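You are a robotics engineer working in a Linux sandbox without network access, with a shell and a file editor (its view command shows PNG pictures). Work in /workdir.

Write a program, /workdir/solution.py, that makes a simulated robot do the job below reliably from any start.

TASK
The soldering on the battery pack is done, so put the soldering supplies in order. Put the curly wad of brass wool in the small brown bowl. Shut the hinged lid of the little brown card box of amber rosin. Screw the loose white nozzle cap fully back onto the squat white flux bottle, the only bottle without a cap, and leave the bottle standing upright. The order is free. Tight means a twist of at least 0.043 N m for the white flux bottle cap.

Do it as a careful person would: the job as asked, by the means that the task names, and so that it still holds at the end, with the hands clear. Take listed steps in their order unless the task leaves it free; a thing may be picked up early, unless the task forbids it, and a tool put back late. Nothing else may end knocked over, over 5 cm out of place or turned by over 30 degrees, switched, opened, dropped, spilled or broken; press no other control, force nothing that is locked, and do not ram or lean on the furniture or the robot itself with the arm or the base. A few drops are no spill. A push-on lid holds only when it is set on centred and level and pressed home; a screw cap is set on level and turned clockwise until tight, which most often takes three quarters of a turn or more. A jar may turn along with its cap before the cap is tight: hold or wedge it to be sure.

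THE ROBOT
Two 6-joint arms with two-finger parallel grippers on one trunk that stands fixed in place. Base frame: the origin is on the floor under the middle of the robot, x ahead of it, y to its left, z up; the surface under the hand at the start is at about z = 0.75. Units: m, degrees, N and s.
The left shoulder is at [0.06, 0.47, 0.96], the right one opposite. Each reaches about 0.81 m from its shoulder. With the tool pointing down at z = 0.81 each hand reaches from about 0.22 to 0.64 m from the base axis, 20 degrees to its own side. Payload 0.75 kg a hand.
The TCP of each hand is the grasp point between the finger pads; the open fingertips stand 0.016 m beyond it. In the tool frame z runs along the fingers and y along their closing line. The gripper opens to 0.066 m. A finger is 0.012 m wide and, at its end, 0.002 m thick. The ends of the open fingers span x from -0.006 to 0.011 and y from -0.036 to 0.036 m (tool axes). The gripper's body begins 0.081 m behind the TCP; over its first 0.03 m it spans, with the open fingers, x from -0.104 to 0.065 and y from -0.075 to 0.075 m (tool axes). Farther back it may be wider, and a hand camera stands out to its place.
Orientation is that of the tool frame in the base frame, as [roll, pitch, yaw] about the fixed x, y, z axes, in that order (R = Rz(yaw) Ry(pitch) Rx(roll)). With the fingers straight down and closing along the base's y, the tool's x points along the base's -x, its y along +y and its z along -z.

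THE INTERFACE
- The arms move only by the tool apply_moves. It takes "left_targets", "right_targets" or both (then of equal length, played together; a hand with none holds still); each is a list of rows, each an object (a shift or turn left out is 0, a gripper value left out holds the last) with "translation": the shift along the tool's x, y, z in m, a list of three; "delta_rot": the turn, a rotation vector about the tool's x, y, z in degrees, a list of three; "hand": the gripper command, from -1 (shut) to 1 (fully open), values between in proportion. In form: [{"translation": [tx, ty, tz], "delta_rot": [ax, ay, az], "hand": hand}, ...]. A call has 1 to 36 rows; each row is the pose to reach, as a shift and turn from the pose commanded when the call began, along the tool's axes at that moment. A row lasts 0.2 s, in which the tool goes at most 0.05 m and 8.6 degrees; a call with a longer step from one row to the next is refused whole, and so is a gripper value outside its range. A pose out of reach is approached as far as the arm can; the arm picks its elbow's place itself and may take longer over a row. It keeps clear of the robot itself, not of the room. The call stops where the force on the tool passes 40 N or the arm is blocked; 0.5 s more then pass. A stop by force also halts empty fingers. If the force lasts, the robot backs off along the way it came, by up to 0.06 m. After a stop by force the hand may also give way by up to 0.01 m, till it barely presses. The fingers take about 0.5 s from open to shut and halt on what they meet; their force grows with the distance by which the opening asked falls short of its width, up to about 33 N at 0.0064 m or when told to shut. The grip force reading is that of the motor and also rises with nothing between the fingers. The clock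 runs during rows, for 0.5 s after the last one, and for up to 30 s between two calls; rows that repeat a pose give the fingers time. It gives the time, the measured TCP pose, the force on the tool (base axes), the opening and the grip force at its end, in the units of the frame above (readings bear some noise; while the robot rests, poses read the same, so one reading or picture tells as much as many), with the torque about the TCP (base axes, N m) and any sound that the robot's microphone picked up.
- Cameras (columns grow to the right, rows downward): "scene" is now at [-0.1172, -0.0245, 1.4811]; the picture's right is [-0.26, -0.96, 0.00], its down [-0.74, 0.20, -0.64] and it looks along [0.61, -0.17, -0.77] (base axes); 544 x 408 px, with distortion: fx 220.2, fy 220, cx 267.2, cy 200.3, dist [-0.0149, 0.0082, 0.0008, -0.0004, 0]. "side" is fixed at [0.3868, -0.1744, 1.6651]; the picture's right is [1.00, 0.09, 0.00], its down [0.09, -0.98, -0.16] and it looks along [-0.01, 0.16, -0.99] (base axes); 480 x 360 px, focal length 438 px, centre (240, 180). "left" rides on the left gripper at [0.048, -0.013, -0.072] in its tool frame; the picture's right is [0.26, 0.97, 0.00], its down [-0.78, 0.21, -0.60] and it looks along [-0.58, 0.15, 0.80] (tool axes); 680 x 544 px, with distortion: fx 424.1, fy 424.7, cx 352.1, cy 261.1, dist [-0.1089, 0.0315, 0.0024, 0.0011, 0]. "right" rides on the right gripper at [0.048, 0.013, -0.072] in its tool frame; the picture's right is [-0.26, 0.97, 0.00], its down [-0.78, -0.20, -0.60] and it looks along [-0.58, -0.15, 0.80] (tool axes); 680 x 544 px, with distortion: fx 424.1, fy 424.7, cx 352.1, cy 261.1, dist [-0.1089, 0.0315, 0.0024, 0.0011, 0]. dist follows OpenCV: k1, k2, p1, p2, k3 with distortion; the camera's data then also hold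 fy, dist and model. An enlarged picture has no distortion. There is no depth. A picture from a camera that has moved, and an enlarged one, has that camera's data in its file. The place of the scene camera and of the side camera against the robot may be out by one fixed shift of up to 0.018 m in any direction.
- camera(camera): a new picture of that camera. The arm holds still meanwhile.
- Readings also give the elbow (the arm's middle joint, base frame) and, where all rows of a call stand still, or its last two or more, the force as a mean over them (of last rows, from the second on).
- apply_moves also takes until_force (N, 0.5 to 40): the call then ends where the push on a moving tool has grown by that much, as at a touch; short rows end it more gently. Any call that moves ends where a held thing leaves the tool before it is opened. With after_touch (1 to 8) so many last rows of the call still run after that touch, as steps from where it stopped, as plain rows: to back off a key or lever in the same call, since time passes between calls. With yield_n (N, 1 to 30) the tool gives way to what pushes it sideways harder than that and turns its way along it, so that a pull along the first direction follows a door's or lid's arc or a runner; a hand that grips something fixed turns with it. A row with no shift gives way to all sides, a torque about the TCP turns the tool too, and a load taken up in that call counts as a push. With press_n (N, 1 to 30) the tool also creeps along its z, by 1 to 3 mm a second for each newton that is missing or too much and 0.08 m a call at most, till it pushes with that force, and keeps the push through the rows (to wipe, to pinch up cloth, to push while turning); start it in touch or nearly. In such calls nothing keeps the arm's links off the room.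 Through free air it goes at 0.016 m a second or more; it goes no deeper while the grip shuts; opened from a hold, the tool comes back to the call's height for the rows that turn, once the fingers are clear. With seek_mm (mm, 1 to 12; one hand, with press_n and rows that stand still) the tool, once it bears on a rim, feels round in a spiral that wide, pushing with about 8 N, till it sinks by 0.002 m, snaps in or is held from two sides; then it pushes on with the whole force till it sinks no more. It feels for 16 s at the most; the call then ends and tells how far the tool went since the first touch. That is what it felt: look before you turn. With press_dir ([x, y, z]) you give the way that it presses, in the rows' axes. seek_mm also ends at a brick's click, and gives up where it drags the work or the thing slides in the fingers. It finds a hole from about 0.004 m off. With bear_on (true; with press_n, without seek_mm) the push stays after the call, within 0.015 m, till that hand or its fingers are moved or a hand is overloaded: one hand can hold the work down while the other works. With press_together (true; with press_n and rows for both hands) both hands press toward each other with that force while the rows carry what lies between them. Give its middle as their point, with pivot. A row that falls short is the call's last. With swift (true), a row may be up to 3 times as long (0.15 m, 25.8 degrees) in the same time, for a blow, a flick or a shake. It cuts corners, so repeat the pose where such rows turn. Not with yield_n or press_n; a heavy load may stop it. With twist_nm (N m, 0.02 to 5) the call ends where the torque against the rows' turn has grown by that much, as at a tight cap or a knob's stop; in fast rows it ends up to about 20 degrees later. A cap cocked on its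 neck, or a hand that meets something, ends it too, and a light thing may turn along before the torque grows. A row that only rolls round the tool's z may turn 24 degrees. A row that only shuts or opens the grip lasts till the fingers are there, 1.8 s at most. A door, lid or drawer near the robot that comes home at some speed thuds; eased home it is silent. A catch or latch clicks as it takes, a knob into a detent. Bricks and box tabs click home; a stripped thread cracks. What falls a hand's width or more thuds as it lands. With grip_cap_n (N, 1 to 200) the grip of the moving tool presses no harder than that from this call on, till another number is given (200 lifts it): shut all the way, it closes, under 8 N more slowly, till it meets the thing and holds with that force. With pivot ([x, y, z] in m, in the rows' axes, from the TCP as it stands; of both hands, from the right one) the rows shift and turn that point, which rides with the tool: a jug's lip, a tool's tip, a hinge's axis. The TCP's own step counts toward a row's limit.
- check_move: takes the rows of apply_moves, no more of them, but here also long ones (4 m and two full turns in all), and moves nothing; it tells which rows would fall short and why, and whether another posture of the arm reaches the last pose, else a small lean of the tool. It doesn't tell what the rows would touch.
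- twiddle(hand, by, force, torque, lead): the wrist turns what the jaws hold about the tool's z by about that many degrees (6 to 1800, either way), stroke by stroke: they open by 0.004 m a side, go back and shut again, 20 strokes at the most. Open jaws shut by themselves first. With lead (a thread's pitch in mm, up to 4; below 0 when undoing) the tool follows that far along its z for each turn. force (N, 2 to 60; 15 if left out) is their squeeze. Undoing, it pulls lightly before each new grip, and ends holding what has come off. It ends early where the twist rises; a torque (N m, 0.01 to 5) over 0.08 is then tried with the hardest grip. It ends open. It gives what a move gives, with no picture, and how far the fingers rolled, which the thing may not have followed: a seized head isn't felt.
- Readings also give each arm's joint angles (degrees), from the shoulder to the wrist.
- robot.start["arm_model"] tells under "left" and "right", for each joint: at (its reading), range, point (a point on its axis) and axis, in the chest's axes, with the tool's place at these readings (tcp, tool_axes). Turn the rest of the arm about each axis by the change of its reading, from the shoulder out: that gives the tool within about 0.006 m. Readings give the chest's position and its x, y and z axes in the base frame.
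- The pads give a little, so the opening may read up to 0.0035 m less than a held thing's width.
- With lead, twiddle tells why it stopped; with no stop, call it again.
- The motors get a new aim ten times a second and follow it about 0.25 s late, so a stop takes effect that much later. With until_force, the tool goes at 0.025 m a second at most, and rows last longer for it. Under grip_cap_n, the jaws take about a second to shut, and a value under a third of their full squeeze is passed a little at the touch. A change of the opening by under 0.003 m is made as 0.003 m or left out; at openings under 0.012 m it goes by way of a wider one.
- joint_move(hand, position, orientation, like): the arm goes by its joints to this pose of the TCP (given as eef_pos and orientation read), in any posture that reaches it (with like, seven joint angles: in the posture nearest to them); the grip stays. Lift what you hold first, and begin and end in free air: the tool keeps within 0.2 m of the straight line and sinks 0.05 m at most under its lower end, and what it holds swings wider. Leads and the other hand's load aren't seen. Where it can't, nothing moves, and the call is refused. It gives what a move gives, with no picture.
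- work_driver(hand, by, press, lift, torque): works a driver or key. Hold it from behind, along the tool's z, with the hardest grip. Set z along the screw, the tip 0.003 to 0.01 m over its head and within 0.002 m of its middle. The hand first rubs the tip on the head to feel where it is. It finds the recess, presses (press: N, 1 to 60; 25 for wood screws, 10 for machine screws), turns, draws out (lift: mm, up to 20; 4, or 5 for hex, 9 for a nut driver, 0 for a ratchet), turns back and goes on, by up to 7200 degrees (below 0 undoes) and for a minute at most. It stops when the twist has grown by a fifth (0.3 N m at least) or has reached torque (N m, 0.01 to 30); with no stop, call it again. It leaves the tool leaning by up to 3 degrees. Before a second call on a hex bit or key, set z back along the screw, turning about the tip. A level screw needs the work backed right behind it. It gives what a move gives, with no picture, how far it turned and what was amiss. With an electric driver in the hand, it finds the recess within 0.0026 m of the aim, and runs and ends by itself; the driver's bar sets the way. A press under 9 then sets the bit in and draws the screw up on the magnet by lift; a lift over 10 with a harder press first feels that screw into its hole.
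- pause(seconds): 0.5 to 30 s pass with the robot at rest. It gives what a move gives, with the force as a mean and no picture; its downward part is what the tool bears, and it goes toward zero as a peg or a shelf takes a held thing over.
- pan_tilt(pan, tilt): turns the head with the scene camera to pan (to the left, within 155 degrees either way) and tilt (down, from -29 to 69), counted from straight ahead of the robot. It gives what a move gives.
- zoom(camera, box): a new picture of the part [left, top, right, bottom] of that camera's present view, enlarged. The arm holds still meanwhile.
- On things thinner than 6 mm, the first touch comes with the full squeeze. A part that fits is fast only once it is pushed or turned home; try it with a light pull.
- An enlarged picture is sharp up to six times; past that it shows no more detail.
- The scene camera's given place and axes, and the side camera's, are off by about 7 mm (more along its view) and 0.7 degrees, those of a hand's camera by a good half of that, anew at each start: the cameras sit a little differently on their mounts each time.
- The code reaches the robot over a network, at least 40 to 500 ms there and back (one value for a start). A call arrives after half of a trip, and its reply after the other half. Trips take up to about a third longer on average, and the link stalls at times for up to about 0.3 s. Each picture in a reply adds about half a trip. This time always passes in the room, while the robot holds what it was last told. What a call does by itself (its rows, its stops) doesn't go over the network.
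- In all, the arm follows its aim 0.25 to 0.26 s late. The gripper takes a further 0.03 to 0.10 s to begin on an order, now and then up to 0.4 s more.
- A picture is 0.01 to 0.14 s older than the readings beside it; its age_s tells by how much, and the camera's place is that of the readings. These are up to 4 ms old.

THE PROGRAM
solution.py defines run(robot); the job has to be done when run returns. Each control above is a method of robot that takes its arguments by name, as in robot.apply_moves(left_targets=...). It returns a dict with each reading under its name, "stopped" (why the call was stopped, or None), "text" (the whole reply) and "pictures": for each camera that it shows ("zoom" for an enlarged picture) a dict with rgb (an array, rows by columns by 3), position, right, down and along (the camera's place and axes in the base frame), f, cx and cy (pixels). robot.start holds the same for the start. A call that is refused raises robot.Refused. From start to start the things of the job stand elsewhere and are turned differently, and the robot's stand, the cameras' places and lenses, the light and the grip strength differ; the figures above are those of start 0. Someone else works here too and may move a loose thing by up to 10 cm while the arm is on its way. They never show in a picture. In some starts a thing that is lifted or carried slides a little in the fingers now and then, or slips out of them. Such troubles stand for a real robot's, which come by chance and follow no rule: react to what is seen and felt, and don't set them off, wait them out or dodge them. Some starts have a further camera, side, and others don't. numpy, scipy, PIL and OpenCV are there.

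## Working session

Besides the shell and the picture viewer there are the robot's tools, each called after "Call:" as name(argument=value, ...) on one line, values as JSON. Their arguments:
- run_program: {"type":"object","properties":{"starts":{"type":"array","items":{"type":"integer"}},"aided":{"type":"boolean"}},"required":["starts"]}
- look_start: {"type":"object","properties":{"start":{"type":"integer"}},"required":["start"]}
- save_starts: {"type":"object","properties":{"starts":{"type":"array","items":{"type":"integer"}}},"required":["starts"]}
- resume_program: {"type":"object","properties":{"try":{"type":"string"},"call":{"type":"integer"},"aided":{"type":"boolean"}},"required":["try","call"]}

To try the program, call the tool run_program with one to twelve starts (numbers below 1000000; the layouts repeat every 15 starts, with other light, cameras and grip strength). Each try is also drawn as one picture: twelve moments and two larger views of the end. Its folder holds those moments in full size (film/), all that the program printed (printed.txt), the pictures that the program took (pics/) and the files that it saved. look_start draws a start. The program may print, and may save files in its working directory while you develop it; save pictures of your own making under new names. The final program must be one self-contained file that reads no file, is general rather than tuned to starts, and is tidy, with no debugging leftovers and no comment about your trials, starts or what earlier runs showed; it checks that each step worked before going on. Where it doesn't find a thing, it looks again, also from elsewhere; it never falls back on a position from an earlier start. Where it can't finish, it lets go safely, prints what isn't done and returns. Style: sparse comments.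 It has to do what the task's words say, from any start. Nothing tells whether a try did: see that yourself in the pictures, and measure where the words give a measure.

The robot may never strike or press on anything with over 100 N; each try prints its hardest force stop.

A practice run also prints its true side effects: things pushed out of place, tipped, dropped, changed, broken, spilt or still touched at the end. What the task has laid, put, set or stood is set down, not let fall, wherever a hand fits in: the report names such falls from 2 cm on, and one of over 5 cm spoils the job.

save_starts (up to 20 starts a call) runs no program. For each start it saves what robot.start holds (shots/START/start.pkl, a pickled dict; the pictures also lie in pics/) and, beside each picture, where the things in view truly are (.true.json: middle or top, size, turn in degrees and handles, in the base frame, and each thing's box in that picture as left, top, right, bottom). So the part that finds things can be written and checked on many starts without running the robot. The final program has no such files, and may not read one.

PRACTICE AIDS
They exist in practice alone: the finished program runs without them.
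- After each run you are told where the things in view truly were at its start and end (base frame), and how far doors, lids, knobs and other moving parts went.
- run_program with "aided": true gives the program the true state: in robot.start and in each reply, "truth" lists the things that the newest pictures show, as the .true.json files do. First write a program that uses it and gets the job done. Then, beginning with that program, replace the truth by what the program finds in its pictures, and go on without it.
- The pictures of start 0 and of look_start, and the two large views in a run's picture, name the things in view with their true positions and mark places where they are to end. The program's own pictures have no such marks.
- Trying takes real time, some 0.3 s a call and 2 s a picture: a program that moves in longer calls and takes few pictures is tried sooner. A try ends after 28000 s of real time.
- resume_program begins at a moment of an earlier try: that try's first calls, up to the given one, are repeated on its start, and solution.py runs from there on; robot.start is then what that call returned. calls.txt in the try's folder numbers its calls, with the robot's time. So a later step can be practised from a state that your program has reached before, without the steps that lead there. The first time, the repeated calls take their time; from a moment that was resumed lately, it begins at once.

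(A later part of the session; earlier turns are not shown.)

```bash
cd /workdir; mkdir -p dev view; cat > dev/mont.py <<'E'
import sys,cv2,numpy as np
def mont(ims,cols,scale=1.0,labels=None):
    ims=[cv2.resize(i,None,fx=scale,fy=scale,interpolation=cv2.INTER_AREA if scale<1 else cv2.INTER_CUBIC) for i in ims]
    h=max(i.shape[0] for i in ims);w=max(i.shape[1] for i in ims)
    rows=(len(ims)+cols-1)//cols
    out=np.zeros((rows*h,cols*w,3),np.uint8)
    for k,i in enumerate(ims):
        if i.ndim==2:i=cv2.cvtColor(i,cv2.COLOR_GRAY2BGR)
        i=i.copy()
        if labels: cv2.putText(i,str(labels[k]),(3,14),0,0.5,(0,255,255),1)
        out[k//cols*h:k//cols*h+i.shape[0],k%cols*w:k%cols*w+i.shape[1]]=i
    return out
if __name__=='__main__':
    o,cols,sc=sys.argv[1],int(sys.argv[2]),float(sys.argv[3])
    fs=sys.argv[4:]
    cv2.imwrite(o,mont([cv2.imread(f) for f in fs],cols,sc,[f[-28:] for f in fs]))
E
python3 dev/mont.py view/a.png 3 1.2 shots/{0,1,2,3,4,5,6,7,8}/pics/000_side.png;python3 dev/mont.py view/b.png 3 1.2 shots/{9,10,11,12,13,14,15,16,17}/pics/000_side.png
```

```text
(no output)
```

View /workdir/view/a.png

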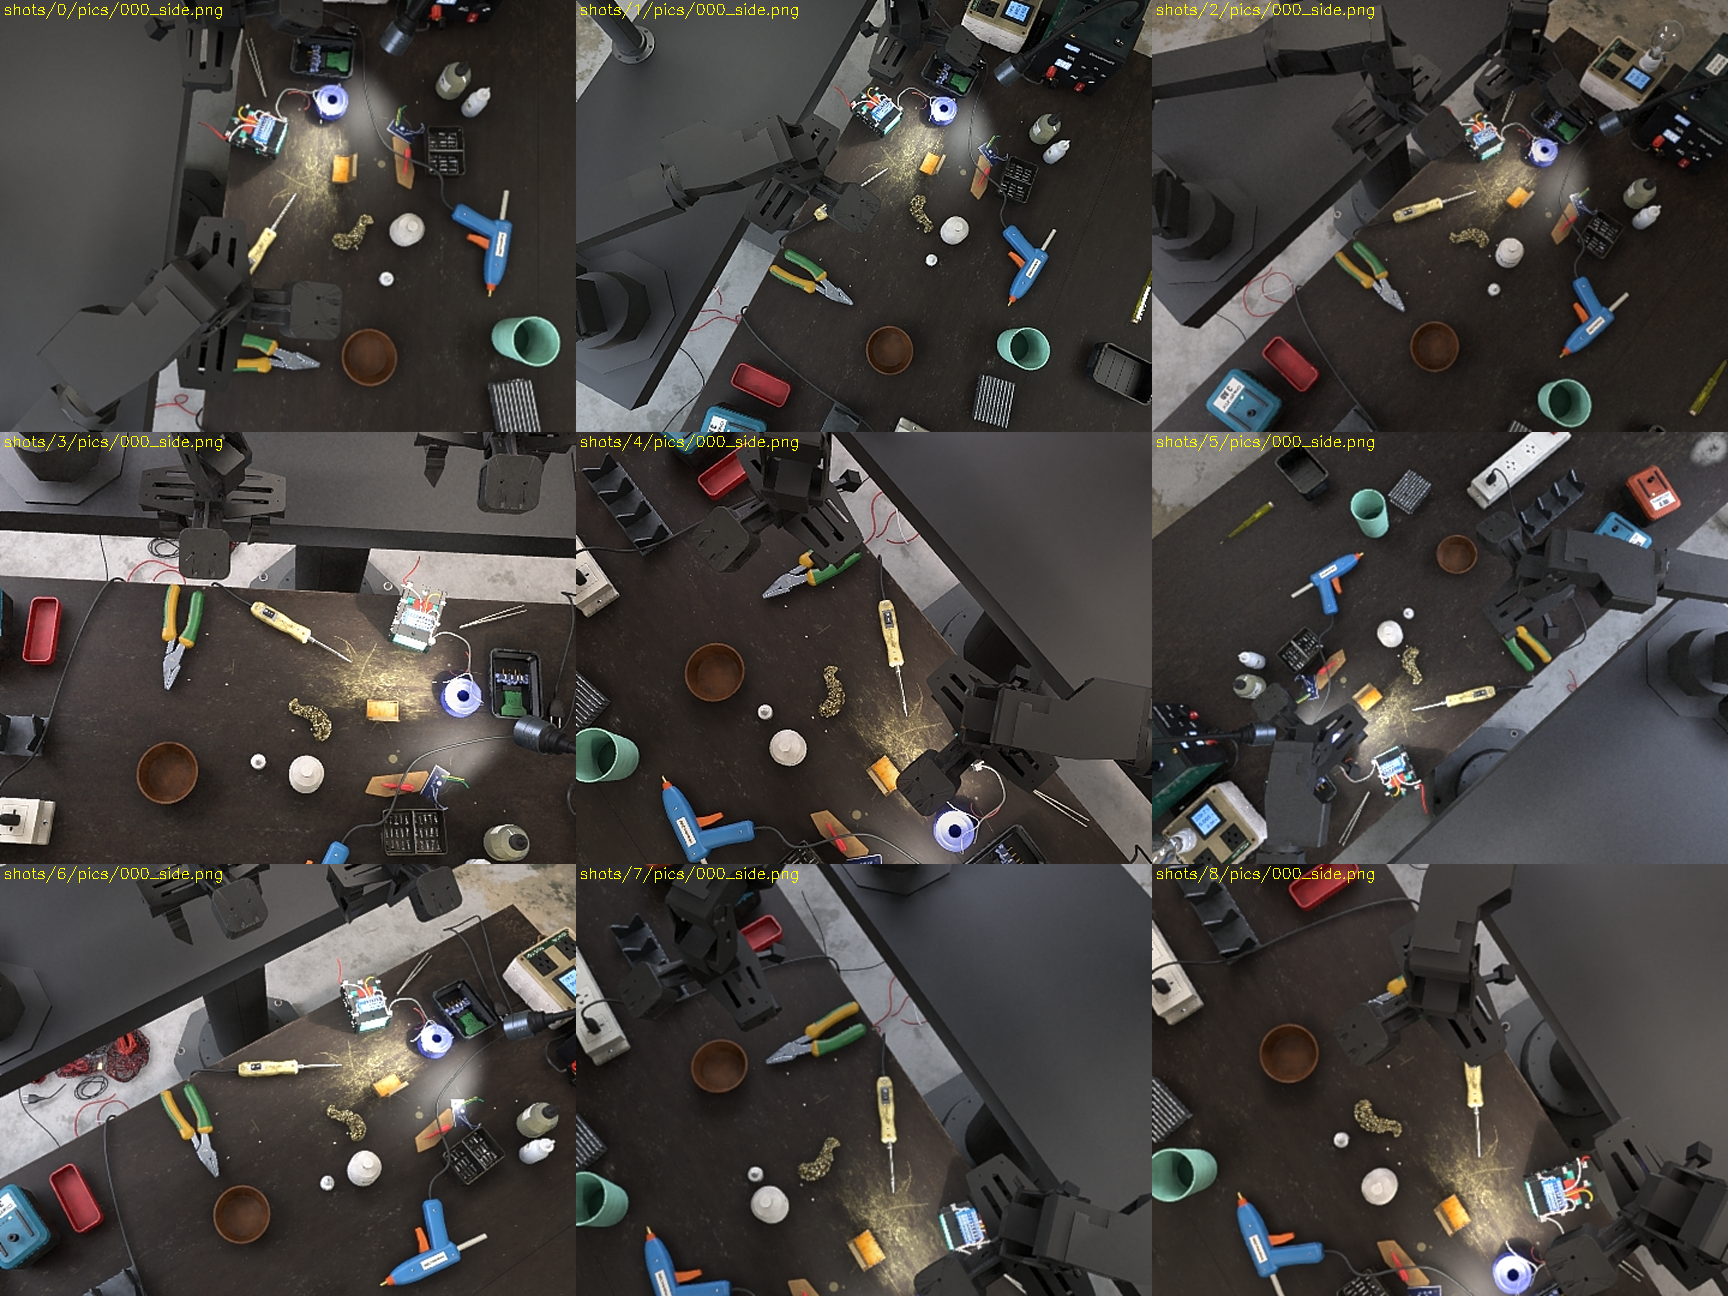

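View /workdir/view/b.png

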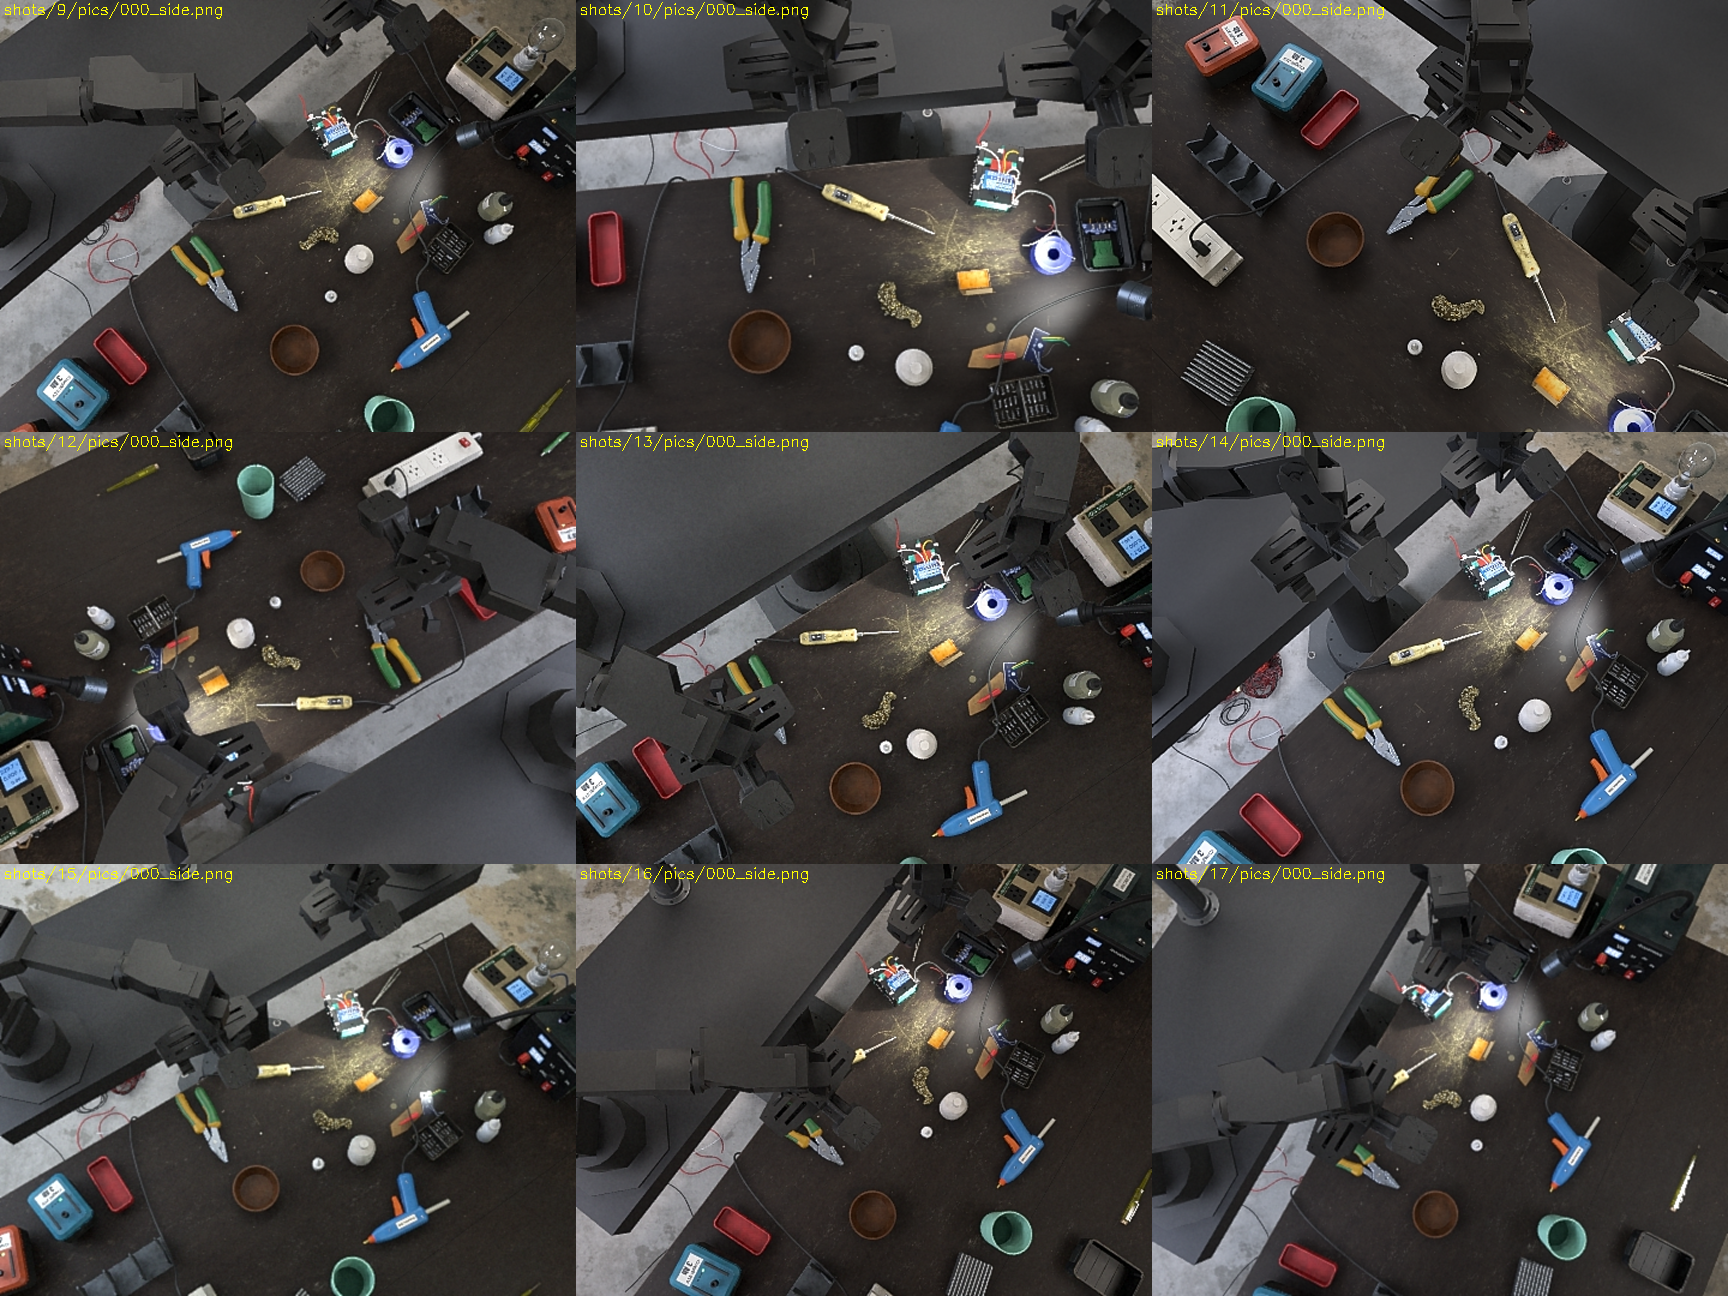

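```bash
cd /workdir; python3 dev/mont.py view/a.png 3 1.0 shots/{1,3,5,9,15,18}/pics/000_scene.png;python3 dev/mont.py view/b.png 2 1.0 shots/{4,9}/pics/000_{left,right}.png; python3 -c "
import json,glob,pickle
T={}
for s in range(20):
    if s in (2,6,9,10,11,12,14,17): continue
    for f in glob.glob(f'shots/{s}/pics/*.true.json'):
        for t in json.load(open(f))['things']: T[t['name']]=t
for n,t in T.items(): print({k:v for k,v in t.items() if k not in ('box','corners')})
for s in range(20):
    st=pickle.load(open(f'shots/{s}/start.pkl','rb'))
    print(s,[(k,v['f'],v['cx'],v['cy'],v['rgb'].shape[:2],v.get('dist',[0])[0]) for k,v in st['pictures'].items() if k in('scene','left','right')], st['pictures']['scene']['position'])
"
```

```text
{'name': 'brass wool wad', 'centre': [0.443, -0.08, 0.758], 'size': [0.056, 0.067, 0.016], 'yaw': -76.0, 'tilt': 0, 'foot_top_z': [0.75, 0.766]}
{'name': 'brown scrap bowl', 'centre': [0.564, -0.208, 0.764], 'size': [0.09, 0.09, 0.027], 'yaw': -129.0, 'tilt': 0, 'foot_top_z': [0.75, 0.777]}
{'name': 'rosin box lid', 'centre': [0.469, 0.07, 0.779], 'handles': [[0.473, 0.07, 0.79]], 'moves': 'turns', 'axis': [0.0, 1.0, 0.0], 'pivot': [0.464, 0.07, 0.764], 'now': 110.0, 'shut_open': [0.0, 140.0]}
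{'name': 'white flux bottle', 'centre': [0.543, -0.048, 0.785], 'size': [0.049, 0.048, 0.07], 'yaw': 159.0, 'tilt': 0, 'foot_top_z': [0.75, 0.82]}
{'name': 'red balance wire', 'centre': [0.281, 0.131, 0.798], 'top_z': 0.801}
{'name': 'white balance wire', 'centre': [0.272, 0.115, 0.797], 'top_z': 0.798}
{'name': 'yellow balance wire', 'centre': [0.278, 0.14, 0.795], 'top_z': 0.797}
{'name': 'red power lead', 'centre': [0.225, 0.112, 0.79], 'top_z': 0.794}
{'name': 'bare battery pack', 'centre': [0.297, 0.124, 0.773], 'size': [0.068, 0.096, 0.047], 'yaw': -106.0, 'tilt': 0, 'foot_top_z': [0.75, 0.797]}
{'name': 'work lamp head', 'centre': [0.512, 0.244, 0.919], 'handles': [[0.511, 0.242, 0.917]], 'moves': 'turns', 'axis': [-0.79, 0.61, 0.0], 'pivot': [0.53, 0.267, 0.948], 'now': -0.0, 'shut_open': [-35.0, 35.0]}
{'name': 'grey power lead', 'centre': [0.359, 0.191, 0.779], 'top_z': 0.793}
{'name': 'iron switch', 'centre': [0.304, -0.115, 0.773], 'handles': [[0.304, -0.115, 0.776]], 'moves': 'turns', 'axis': [-0.88, 0.47, 0.0], 'pivot': [0.304, -0.114, 0.771], 'now': -12.0, 'shut_open': [-12.0, 12.0]}
{'name': 'solder wire', 'centre': [0.413, 0.192, 0.78], 'top_z': 0.783}
{'name': 'combination pliers', 'centre': [0.352, -0.251, 0.758], 'size': [0.051, 0.17, 0.017], 'yaw': -90.0, 'tilt': 0, 'foot_top_z': [0.75, 0.767]}
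{'name': 'soldering iron', 'centre': [0.328, -0.067, 0.76], 'size': [0.198, 0.024, 0.02], 'yaw': -118.0, 'tilt': 5, 'foot_top_z': [0.749, 0.771]}
{'name': 'pliers handle', 'centre': [0.324, -0.273, 0.758], 'handles': [[0.295, -0.278, 0.758]], 'moves': 'turns', 'axis': [0.0, 0.0, 1.0], 'pivot': [0.388, -0.263, 0.758], 'now': 0.0, 'shut_open': [0.0, 32.0]}
{'name': 'solder spool', 'centre': [0.425, 0.19, 0.763], 'size': [0.055, 0.055, 0.027], 'yaw': -90.0, 'tilt': 0, 'foot_top_z': [0.75, 0.777]}
{'name': 'pink wire offcut', 'centre': [0.371, 0.2, 0.751], 'top_z': 0.751}
{'name': 'rosin box', 'centre': [0.45, 0.07, 0.757], 'size': [0.047, 0.027, 0.015], 'yaw': -90.0, 'tilt': 0, 'foot_top_z': [0.75, 0.764]}
{'name': 'steel tweezers', 'centre': [0.287, 0.251, 0.754], 'size': [0.118, 0.005, 0.008], 'yaw': -69.0, 'tilt': 0, 'foot_top_z': [0.75, 0.758]}
{'name': 'tweezers leg', 'centre': [0.287, 0.237, 0.754], 'moves': 'turns', 'axis': [0.0, 0.0, -1.0], 'pivot': [0.299, 0.211, 0.754], 'now': -0.0, 'shut_open': [0.0, 5.0]}
{'name': 'battery case lid', 'centre': [0.402, 0.272, 0.765], 'size': [0.077, 0.11, 0.03], 'yaw': 88.0, 'tilt': 180, 'foot_top_z': [0.75, 0.78]}
{'name': 'glue gun cord', 'centre': [0.398, 0.302, 0.751], 'top_z': 0.784}
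{'name': 'white flux bottle cap', 'centre': [0.54, -0.115, 0.768], 'size': [0.021, 0.021, 0.036], 'yaw': -90.0, 'tilt': 0, 'foot_top_z': [0.75, 0.786]}
0 [('scene', 220.2, 267.2, 200.3, (408, 544), np.float64(-0.0149)), ('right', 424.1, 352.1, 261.1, (544, 680), np.float64(-0.1089)), ('left', 424.1, 352.1, 261.1, (544, 680), np.float64(-0.1089))] [-0.1172 -0.0245  1.4811]
1 [('scene', 262.8, 267.2, 200.3, (408, 544), np.float64(-0.0149)), ('right', 424.1, 352.1, 261.1, (544, 680), np.float64(-0.1089)), ('left', 424.1, 352.1, 261.1, (544, 680), np.float64(-0.1089))] [-0.1156 -0.0226  1.4825]
2 [('scene', 277.7, 267.2, 200.3, (408, 544), np.float64(-0.0149)), ('right', 424.1, 352.1, 261.1, (544, 680), np.float64(-0.1089)), ('left', 424.1, 352.1, 261.1, (544, 680), np.float64(-0.1089))] [-0.118  -0.0278  1.4814]
3 [('scene', 256.2, 267.2, 200.3, (408, 544), np.float64(-0.0149)), ('right', 424.1, 352.1, 261.1, (544, 680), np.float64(-0.1089)), ('left', 424.1, 352.1, 261.1, (544, 680), np.float64(-0.1089))] [-0.1123  0.0078  1.4837]
4 [('scene', 233.1, 267.2, 200.3, (408, 544), np.float64(-0.0149)), ('right', 424.1, 352.1, 261.1, (544, 680), np.float64(-0.1089)), ('left', 424.1, 352.1, 261.1, (544, 680), np.float64(-0.1089))] [-0.1225 -0.0148  1.4728]
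5 [('scene', 239.2, 267.2, 200.3, (408, 544), np.float64(-0.0149)), ('right', 424.1, 352.1, 261.1, (544, 680), np.float64(-0.1089)), ('left', 424.1, 352.1, 261.1, (544, 680), np.float64(-0.1089))] [-0.1056 -0.0204  1.4966]
6 [('scene', 219.0, 267.2, 200.3, (408, 544), np.float64(-0.0149)), ('right', 424.1, 352.1, 261.1, (544, 680), np.float64(-0.1089)), ('left', 424.1, 352.1, 261.1, (544, 680), np.float64(-0.1089))] [-0.1196 -0.0328  1.4814]
7 [('scene', 259.2, 267.2, 200.3, (408, 544), np.float64(-0.0149)), ('right', 424.1, 352.1, 261.1, (544, 680), np.float64(-0.1089)), ('left', 424.1, 352.1, 261.1, (544, 680), np.float64(-0.1089))] [-0.1249 -0.0211  1.4717]
8 [('scene', 257.9, 267.2, 200.3, (408, 544), np.float64(-0.0149)), ('right', 424.1, 352.1, 261.1, (544, 680), np.float64(-0.1089)), ('left', 424.1, 352.1, 261.1, (544, 680), np.float64(-0.1089))] [-0.1201 -0.0336  1.4813]
9 [('scene', 236.8, 267.2, 200.3, (408, 544), np.float64(-0.0149)), ('right', 424.1, 352.1, 261.1, (544, 680), np.float64(-0.1089)), ('left', 424.1, 352.1, 261.1, (544, 680), np.float64(-0.1089))] [-0.1043 -0.0312  1.504 ]
10 [('scene', 269.0, 267.2, 200.3, (408, 544), np.float64(-0.0149)), ('right', 424.1, 352.1, 261.1, (544, 680), np.float64(-0.1089)), ('left', 424.1, 352.1, 261.1, (544, 680), np.float64(-0.1089))] [-0.1215  0.0022  1.4724]
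11 [('scene', 254.7, 267.2, 200.3, (408, 544), np.float64(-0.0149)), ('right', 424.1, 352.1, 261.1, (544, 680), np.float64(-0.1089)), ('left', 424.1, 352.1, 261.1, (544, 680), np.float64(-0.1089))] [-0.1256 -0.0355  1.4761]
12 [('scene', 285.9, 267.2, 200.3, (408, 544), np.float64(-0.0149)), ('right', 424.1, 352.1, 261.1, (544, 680), np.float64(-0.1089)), ('left', 424.1, 352.1, 261.1, (544, 680), np.float64(-0.1089))] [-1.1250e-01 -6.0000e-04  1.4829e+00]
13 [('scene', 235.9, 267.2, 200.3, (408, 544), np.float64(-0.0149)), ('right', 424.1, 352.1, 261.1, (544, 680), np.float64(-0.1089)), ('left', 424.1, 352.1, 261.1, (544, 680), np.float64(-0.1089))] [-0.1176 -0.0196  1.4792]
14 [('scene', 284.9, 267.2, 200.3, (408, 544), np.float64(-0.0149)), ('right', 424.1, 352.1, 261.1, (544, 680), np.float64(-0.1089)), ('left', 424.1, 352.1, 261.1, (544, 680), np.float64(-0.1089))] [-0.1075 -0.0133  1.4914]
15 [('scene', 225.9, 267.2, 200.3, (408, 544), np.float64(-0.0149)), ('right', 424.1, 352.1, 261.1, (544, 680), np.float64(-0.1089)), ('left', 424.1, 352.1, 261.1, (544, 680), np.float64(-0.1089))] [-0.0979  0.0042  1.5081]
16 [('scene', 242.3, 267.2, 200.3, (408, 544), np.float64(-0.0149)), ('right', 424.1, 352.1, 261.1, (544, 680), np.float64(-0.1089)), ('left', 424.1, 352.1, 261.1, (544, 680), np.float64(-0.1089))] [-0.1112 -0.0264  1.4899]
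17 [('scene', 249.9, 267.2, 200.3, (408, 544), np.float64(-0.0149)), ('right', 424.1, 352.1, 261.1, (544, 680), np.float64(-0.1089)), ('left', 424.1, 352.1, 261.1, (544, 680), np.float64(-0.1089))] [-0.1253 -0.0021  1.4687]
18 [('scene', 229.6, 267.2, 200.3, (408, 544), np.float64(-0.0149)), ('right', 424.1, 352.1, 261.1, (544, 680), np.float64(-0.1089)), ('left', 424.1, 352.1, 261.1, (544, 680), np.float64(-0.1089))] [-0.0993  0.0129  1.5065]
19 [('scene', 280.5, 267.2, 200.3, (408, 544), np.float64(-0.0149)), ('right', 424.1, 352.1, 261.1, (544, 680), np.float64(-0.1089)), ('left', 424.1, 352.1, 261.1, (544, 680), np.float64(-0.1089))] [-1.082e-01 -1.400e-03  1.489e+00]
```

View /workdir/view/a.png

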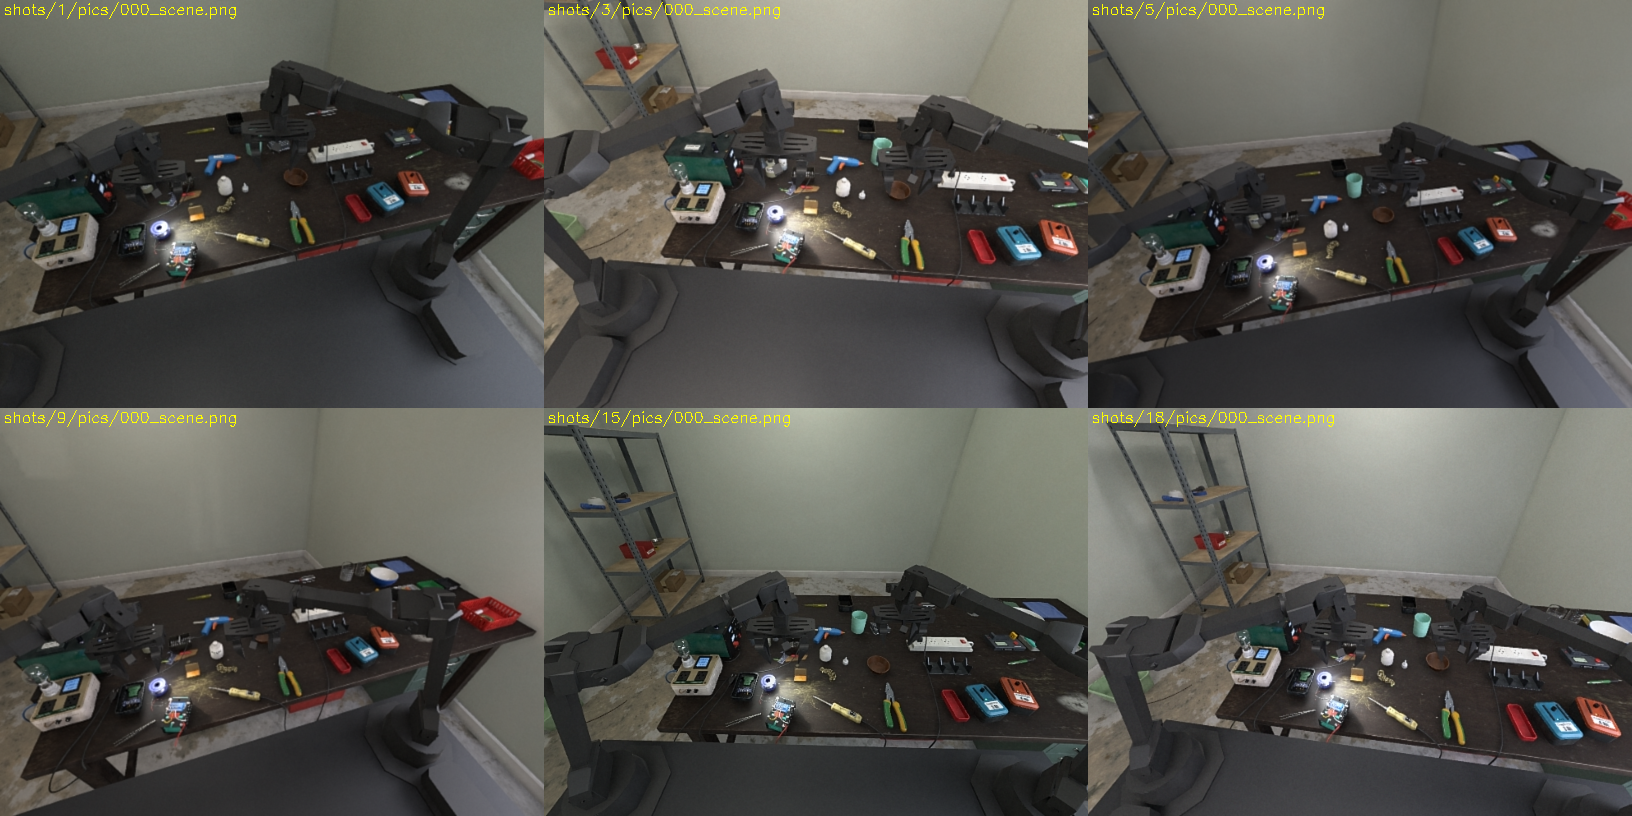

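View /workdir/view/b.png

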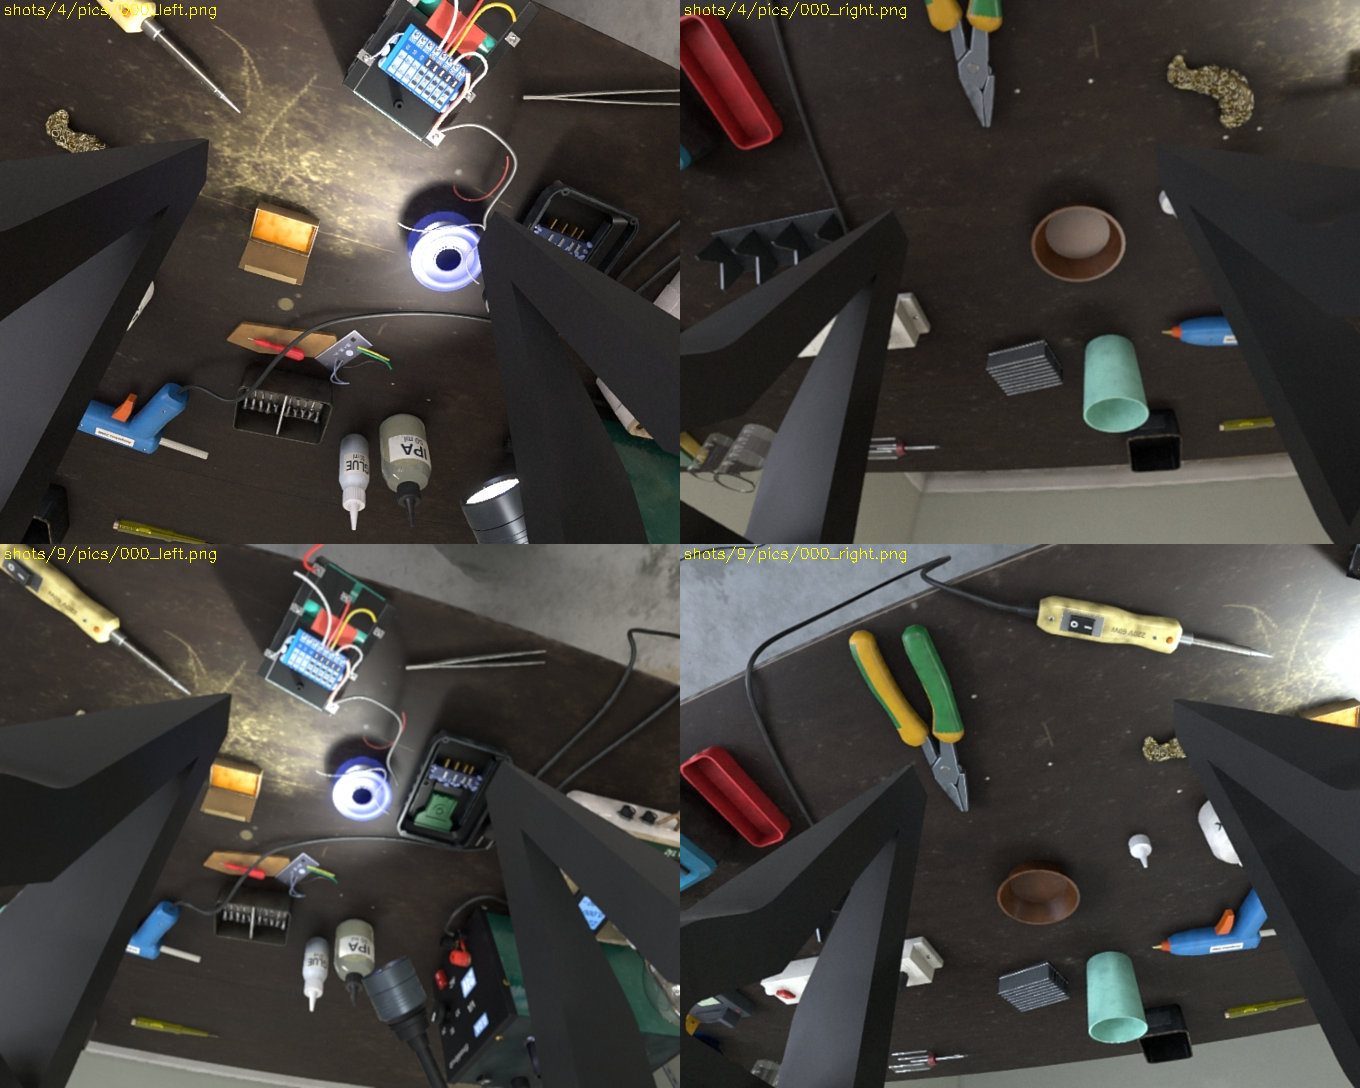

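```bash
cd /workdir; cat > dev/base0.py <<'E'
import pickle, time
import numpy as np, cv2
from scipy.spatial.transform import Rotation as Rot

def rz(a): return Rot.from_euler('z', a, degrees=True).as_matrix()
def ry(a): return Rot.from_euler('y', a, degrees=True).as_matrix()
DOWN = np.diag([-1., 1., -1.])
SH = {'left': np.array([.06, .47, .96]), 'right': np.array([.06, -.47, .96])}
def azim(h, p): return np.degrees(np.arctan2(p[1]-SH[h][1], p[0]-SH[h][0]))
def ori(az, tilt=0, roll=0): return rz(az) @ ry(-tilt) @ DOWN @ rz(roll)
LOG = []
class Bot:
    def __init__(s, robot):
        s.r = robot; s.last = robot.start; s.truth = {}
        s.note('start', {}, robot.start)
        s.cmd = {h: s.pose(h) for h in SH}
    def note(s, name, kw, rep):
        for t in rep.get('truth', []) if isinstance(rep.get('truth', []), list) else rep['truth']['things']:
            s.truth[t['name']] = t
        LOG.append((name, kw, rep, dict(getattr(s, 'cmd', {}))))
    def call(s, name, **kw):
        t0 = time.time()
        rep = getattr(s.r, name)(**kw)
        if 'left_eef_pos' in rep: s.last = rep
        s.note(name, kw, rep)
        return rep
    def pose(s, h):
        return np.array(s.last[h+'_eef_pos']), Rot.from_euler('xyz', s.last[h+'_orientation'], degrees=True).as_matrix()
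    def rows(s, h, p, R, v=.03, w=7, hand=None, hold=0):
        p0, R0 = s.cmd[h]
        d = R0.T @ (np.array(p)-p0); rv = Rot.from_matrix(R0.T @ R).as_rotvec(degrees=True)
        n = int(max(1, np.ceil(np.linalg.norm(d)/v), np.ceil(np.linalg.norm(rv)/w)))
        out = [dict(translation=(d*min(k, n)/n).tolist(), delta_rot=(rv*min(k, n)/n).tolist()) for k in range(1, n+1+hold)]
        if hand is not None:
            for o in out: o['hand'] = hand
        return out
    def go(s, h, p=None, R=None, v=.03, w=7, hand=None, hold=0, quiet=False, **kw):
        p = s.cmd[h][0] if p is None else np.array(p, float); R = s.cmd[h][1] if R is None else R
        rows = s.rows(h, p, R, v, w, hand, hold)
        s.cmd[h] = (p, R)
        rep = s.call('apply_moves', **{h+'_targets': rows}, **kw)
        pm, Rm = s.pose(h)
        if not quiet:
            print(len(LOG)-1, h, 't', rep['t'], 'cmd', np.round(p, 4), 'err mm', np.round((pm-p)*1e3, 1), 'deg', np.round(Rot.from_matrix(Rm @ R.T).as_rotvec(degrees=True), 1),
                  'F', rep[h+'_ft_force'], 'M', rep[h+'_moment'], 'w', rep[h+'_grip_width'], rep[h+'_gripper_force'], rep['stopped'], list(rep.get('pictures', {})))
        return rep
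    def save(s):
        pickle.dump(LOG, open('log.pkl', 'wb'))
E
cat > dev/e1.py <<'E'
def run(robot):
    b = Bot(robot)
    try:
        print(type(robot.start['truth']), list(b.truth))
        rep = b.call('check_move', right_targets=b.rows('right', [.6, 0, .82], ori(40)))
        print(rep)
        rep = b.call('pan_tilt', pan=-8, tilt=48); print(rep['text'], list(rep.get('pictures', {})))
        rep = b.go('right', [.40, -.2, .98], ori(38, -15)); print(rep['text'])
        b.call('camera', camera='right')
        rep = b.call('zoom', camera='scene', box=[200, 150, 336, 252]); print(rep['text'], {k: (v if k != 'rgb' else v.shape) for k, v in rep['pictures']['zoom'].items()})
        for p, az, t in [([.45, -.16, .90], 38, -10), ([.50, -.14, .85], 38, 0), ([.535, -.12, .81], 38, 15), ([.53, -.12, .87], 38, 15), ([.55, -.04, .86], 41, 25), ([.46, -.06, .83], 45, 10), ([.45, .05, .83], 53, 20), ([.44, -.17, .83], 40, 20), ([.48, -.16, .80], 40, 45)]:
            b.go('right', p, ori(az, t))
            rep = b.call('camera', camera='right')
        print(rep['text'])
        rep = b.call('zoom', camera='right', box=[200, 50, 540, 322])
        b.go('right', [.44, -.17, .85], ori(38))
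        for hand in (0, -.5, -1, 1):
            b.go('right', hand=hand); b.call('camera', camera='right')
        p = np.array([.44, -.17, .85])
        for ax in range(3):
            for d in (1, 1, 1, 1, 2, 2, -1, -1, -1, -1, -2, -2):
                p[ax] += d*.001
                b.go('right', p.copy())
        b.go('right', hold=10)
        for r in (30, 60, 90, 60, 0, -60):
            b.go('right', R=ori(38, 0, r))
    finally:
        b.save()
E
cat dev/base0.py dev/e1.py > solution.py
```

```text
(no output)
```

Call:
run_program(starts=[0], aided=true)

```text
start 0: the program ran to its end; ended at 68 s after 76 calls; force stops 0; side effects: none; picture: runs/002_start0/film.png
truly, at the start (base frame, m): brass wool wad middle [0.479, -0.039, 0.758], turned 97.0 degrees; brown scrap bowl middle [0.516, -0.245, 0.764], turned -114.0 degrees; rosin box lid middle [0.469, 0.07, 0.779], turned to 110.0 degrees (shut 0.0, open 140.0); white flux bottle middle [0.567, -0.031, 0.785], turned 132.0 degrees; red balance wire middle [0.281, 0.131, 0.798]; white balance wire middle [0.272, 0.115, 0.797]; yellow balance wire middle [0.278, 0.14, 0.795]; red power lead middle [0.225, 0.112, 0.79]; bare battery pack middle [0.297, 0.124, 0.773], turned -106.0 degrees; work lamp head middle [0.512, 0.243, 0.919], turned to -0.0 degrees (shut -35.0, open 35.0); grey power lead middle [0.359, 0.191, 0.779]; iron switch middle [0.304, -0.115, 0.773], turned to -12.0 degrees (shut -12.0, open 12.0); solder wire middle [0.413, 0.192, 0.78]; combination pliers middle [0.352, -0.251, 0.758], turned -90.0 degrees; soldering iron middle [0.328, -0.067, 0.76], turned -118.0 degrees; pliers handle middle [0.324, -0.273, 0.758], turned to 0.0 degrees (shut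 0.0, open 32.0)
truly, at the end (base frame, m): brass wool wad middle [0.479, -0.039, 0.758], turned 97.0 degrees; brown scrap bowl middle [0.516, -0.245, 0.764], turned -114.0 degrees; rosin box lid middle [0.469, 0.07, 0.779], turned to 110.0 degrees (shut 0.0, open 140.0); white flux bottle middle [0.567, -0.031, 0.785], turned 132.0 degrees; white flux bottle cap middle [0.54, -0.115, 0.768], turned -90.0 degrees; combination pliers middle [0.352, -0.251, 0.758], turned -90.0 degrees; iron switch middle [0.304, -0.115, 0.773], turned to -12.0 degrees (shut -12.0, open 12.0); soldering iron middle [0.328, -0.067, 0.76], turned -118.0 degrees; pliers handle middle [0.324, -0.273, 0.758], turned to 0.0 degrees (shut 0.0, open 32.0); rosin box middle [0.45, 0.07, 0.757], turned -90.0 degrees; iron cord middle [0.331, -0.344, 0.683]; red balance wire middle [0.281, 0.131, 0.798]; white balance wire middle [0.272, 0.115, 0.797]; yellow balance wire middle [0.278, 0.14, 0.795]; red power lead middle [0.225, 0.112, 0.79]; glue gun trigger middle [0.694, -0.038, 0.763], turned to -0.0 degrees (shut 0.0, open 20.0)
truly, parts that move: rosin box lid turns from 0 (shut) to 140 (open) degrees: 110 at the start, 110 to 110 on the way, 110 at the end; work lamp head turns from -35 (shut) to 35 (open) degrees: -0 at the start, -0 to -0 on the way, -0 at the end; iron switch turns from -12 (shut) to 12 (open) degrees: -12 at the start, -12 to -12 on the way, -12 at the end; pliers handle turns from 0 (shut) to 32 (open) degrees: 0 at the start, 0 to 0 on the way, 0 at the end; glue gun trigger turns from 0 (shut) to 20 (open) degrees: -0 at the start, -0 to -0 on the way, -0 at the end
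cmd [ 0.44  -0.17   0.853] err mm [-7.9  2.7  5.9] deg [-5.2  6.7  0.2] F [0.2, 0.9, -3.7] M [0.27, -0.3, -0.01] w 0.066 0.0 None []
61 right t 47.9 cmd [ 0.44  -0.17   0.854] err mm [-7.9  2.6  5.1] deg [-5.2  6.7  0.2] F [-2.2, -2.3, -4.0] M [0.29, -0.3, -0.09] w 0.066 0.1 None []
62 right t 48.7 cmd [ 0.44  -0.17   0.856] err mm [-8.4  2.1  3.7] deg [-5.4  6.9  0.2] F [-3.2, -2.8, -5.9] M [0.24, -0.28, -0.04] w 0.066 0.0 None []
63 right t 49.5 cmd [ 0.44  -0.17   0.858] err mm [-8.9  1.6  3. ] deg [-5.6  7.1  0.2] F [-4.6, -3.4, -6.3] M [0.28, -0.31, -0.01] w 0.066 0.0 None []
64 right t 50.3 cmd [ 0.44  -0.17   0.857] err mm [-8.7  1.7  4.4] deg [-5.6  7.1  0.2] F [-1.7, -0.6, -3.9] M [0.03, 0.01, -0.06] w 0.066 0.2 None []
65 right t 51.1 cmd [ 0.44  -0.17   0.856] err mm [-8.5  1.9  5.8] deg [-5.5  7.   0.2] F [5.9, 4.4, -2.2] M [-0.23, 0.28, 0.01] w 0.066 0.0 None []
66 right t 51.9 cmd [ 0.44  -0.17   0.855] err mm [-8.3  2.1  6.8] deg [-5.4  6.9  0.2] F [5.6, 4.9, -1.5] M [-0.25, 0.27, -0.01] w 0.066 0.2 None []
67 right t 52.7 cmd [ 0.44  -0.17   0.854] err mm [-8.   2.3  7.8] deg [-5.4  6.8  0.2] F [4.1, 3.7, -0.5] M [-0.26, 0.33, -0.01] w 0.066 0.0 None []
68 right t 53.5 cmd [ 0.44  -0.17   0.852] err mm [-7.5  2.6  8.3] deg [-5.2  6.6  0.2] F [11.7, 9.1, 0.2] M [-0.28, 0.32, -0.03] w 0.066 0.1 None []
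69 right t 54.3 cmd [ 0.44 -0.17  0.85] err mm [-6.9  3.1 10.3] deg [-5.1  6.5  0.2] F [8.9, 7.9, 1.3] M [-0.24, 0.31, -0.01] w 0.066 0.0 None []
70 right t 57.1 cmd [ 0.44 -0.17  0.85] err mm [-7.1  3.  10.1] deg [-5.1  6.5  0.2] F [6.6, 5.6, 1.5] M [-0.24, 0.26, 0.01] w 0.066 0.0 None []
71 right t 58.7 cmd [ 0.44 -0.17  0.85] err mm [-7.4  2.5  9.6] deg [-5.1  6.4  0.4] F [3.0, 2.9, -1.0] M [-0.04, 0.26, -0.03] w 0.066 0.1 None []
72 right t 60.3 cmd [ 0.44 -0.17  0.85] err mm [-7.4  2.5  9.6] deg [-5.2  6.5  0.5] F [4.0, 3.8, 0.5] M [-0.2, 0.18, -0.01] w 0.066 0.0 None []
73 right t 61.9 cmd [ 0.44 -0.17  0.85] err mm [-7.5  2.5  9.7] deg [-5.1  6.5  0.5] F [4.8, 4.3, 0.1] M [-0.24, 0.15, 0.05] w 0.066 0.1 None []
74 right t 63.5 cmd [ 0.44 -0.17  0.85] err mm [-7.6  2.3  9.8] deg [-5.2  6.5 -0.3] F [5.6, 5.0, 0.1] M [-0.22, 0.26, 0.01] w 0.066 0.1 None []
75 right t 65.9 cmd [ 0.44 -0.17  0.85] err mm [-7.6  2.5 10. ] deg [-5.2  6.5 -0.2] F [5.6, 5.5, 1.5] M [-0.33, 0.3, 0.03] w 0.066 0.0 None []
76 right t 68.3 cmd [ 0.44 -0.17  0.85] err mm [-7.3  2.6  9.9] deg [-5.1  6.4 -0.4] F [7.0, 5.6, 0.1] M [0.01, 0.09, -0.07] w 0.066 0.0 None []
```

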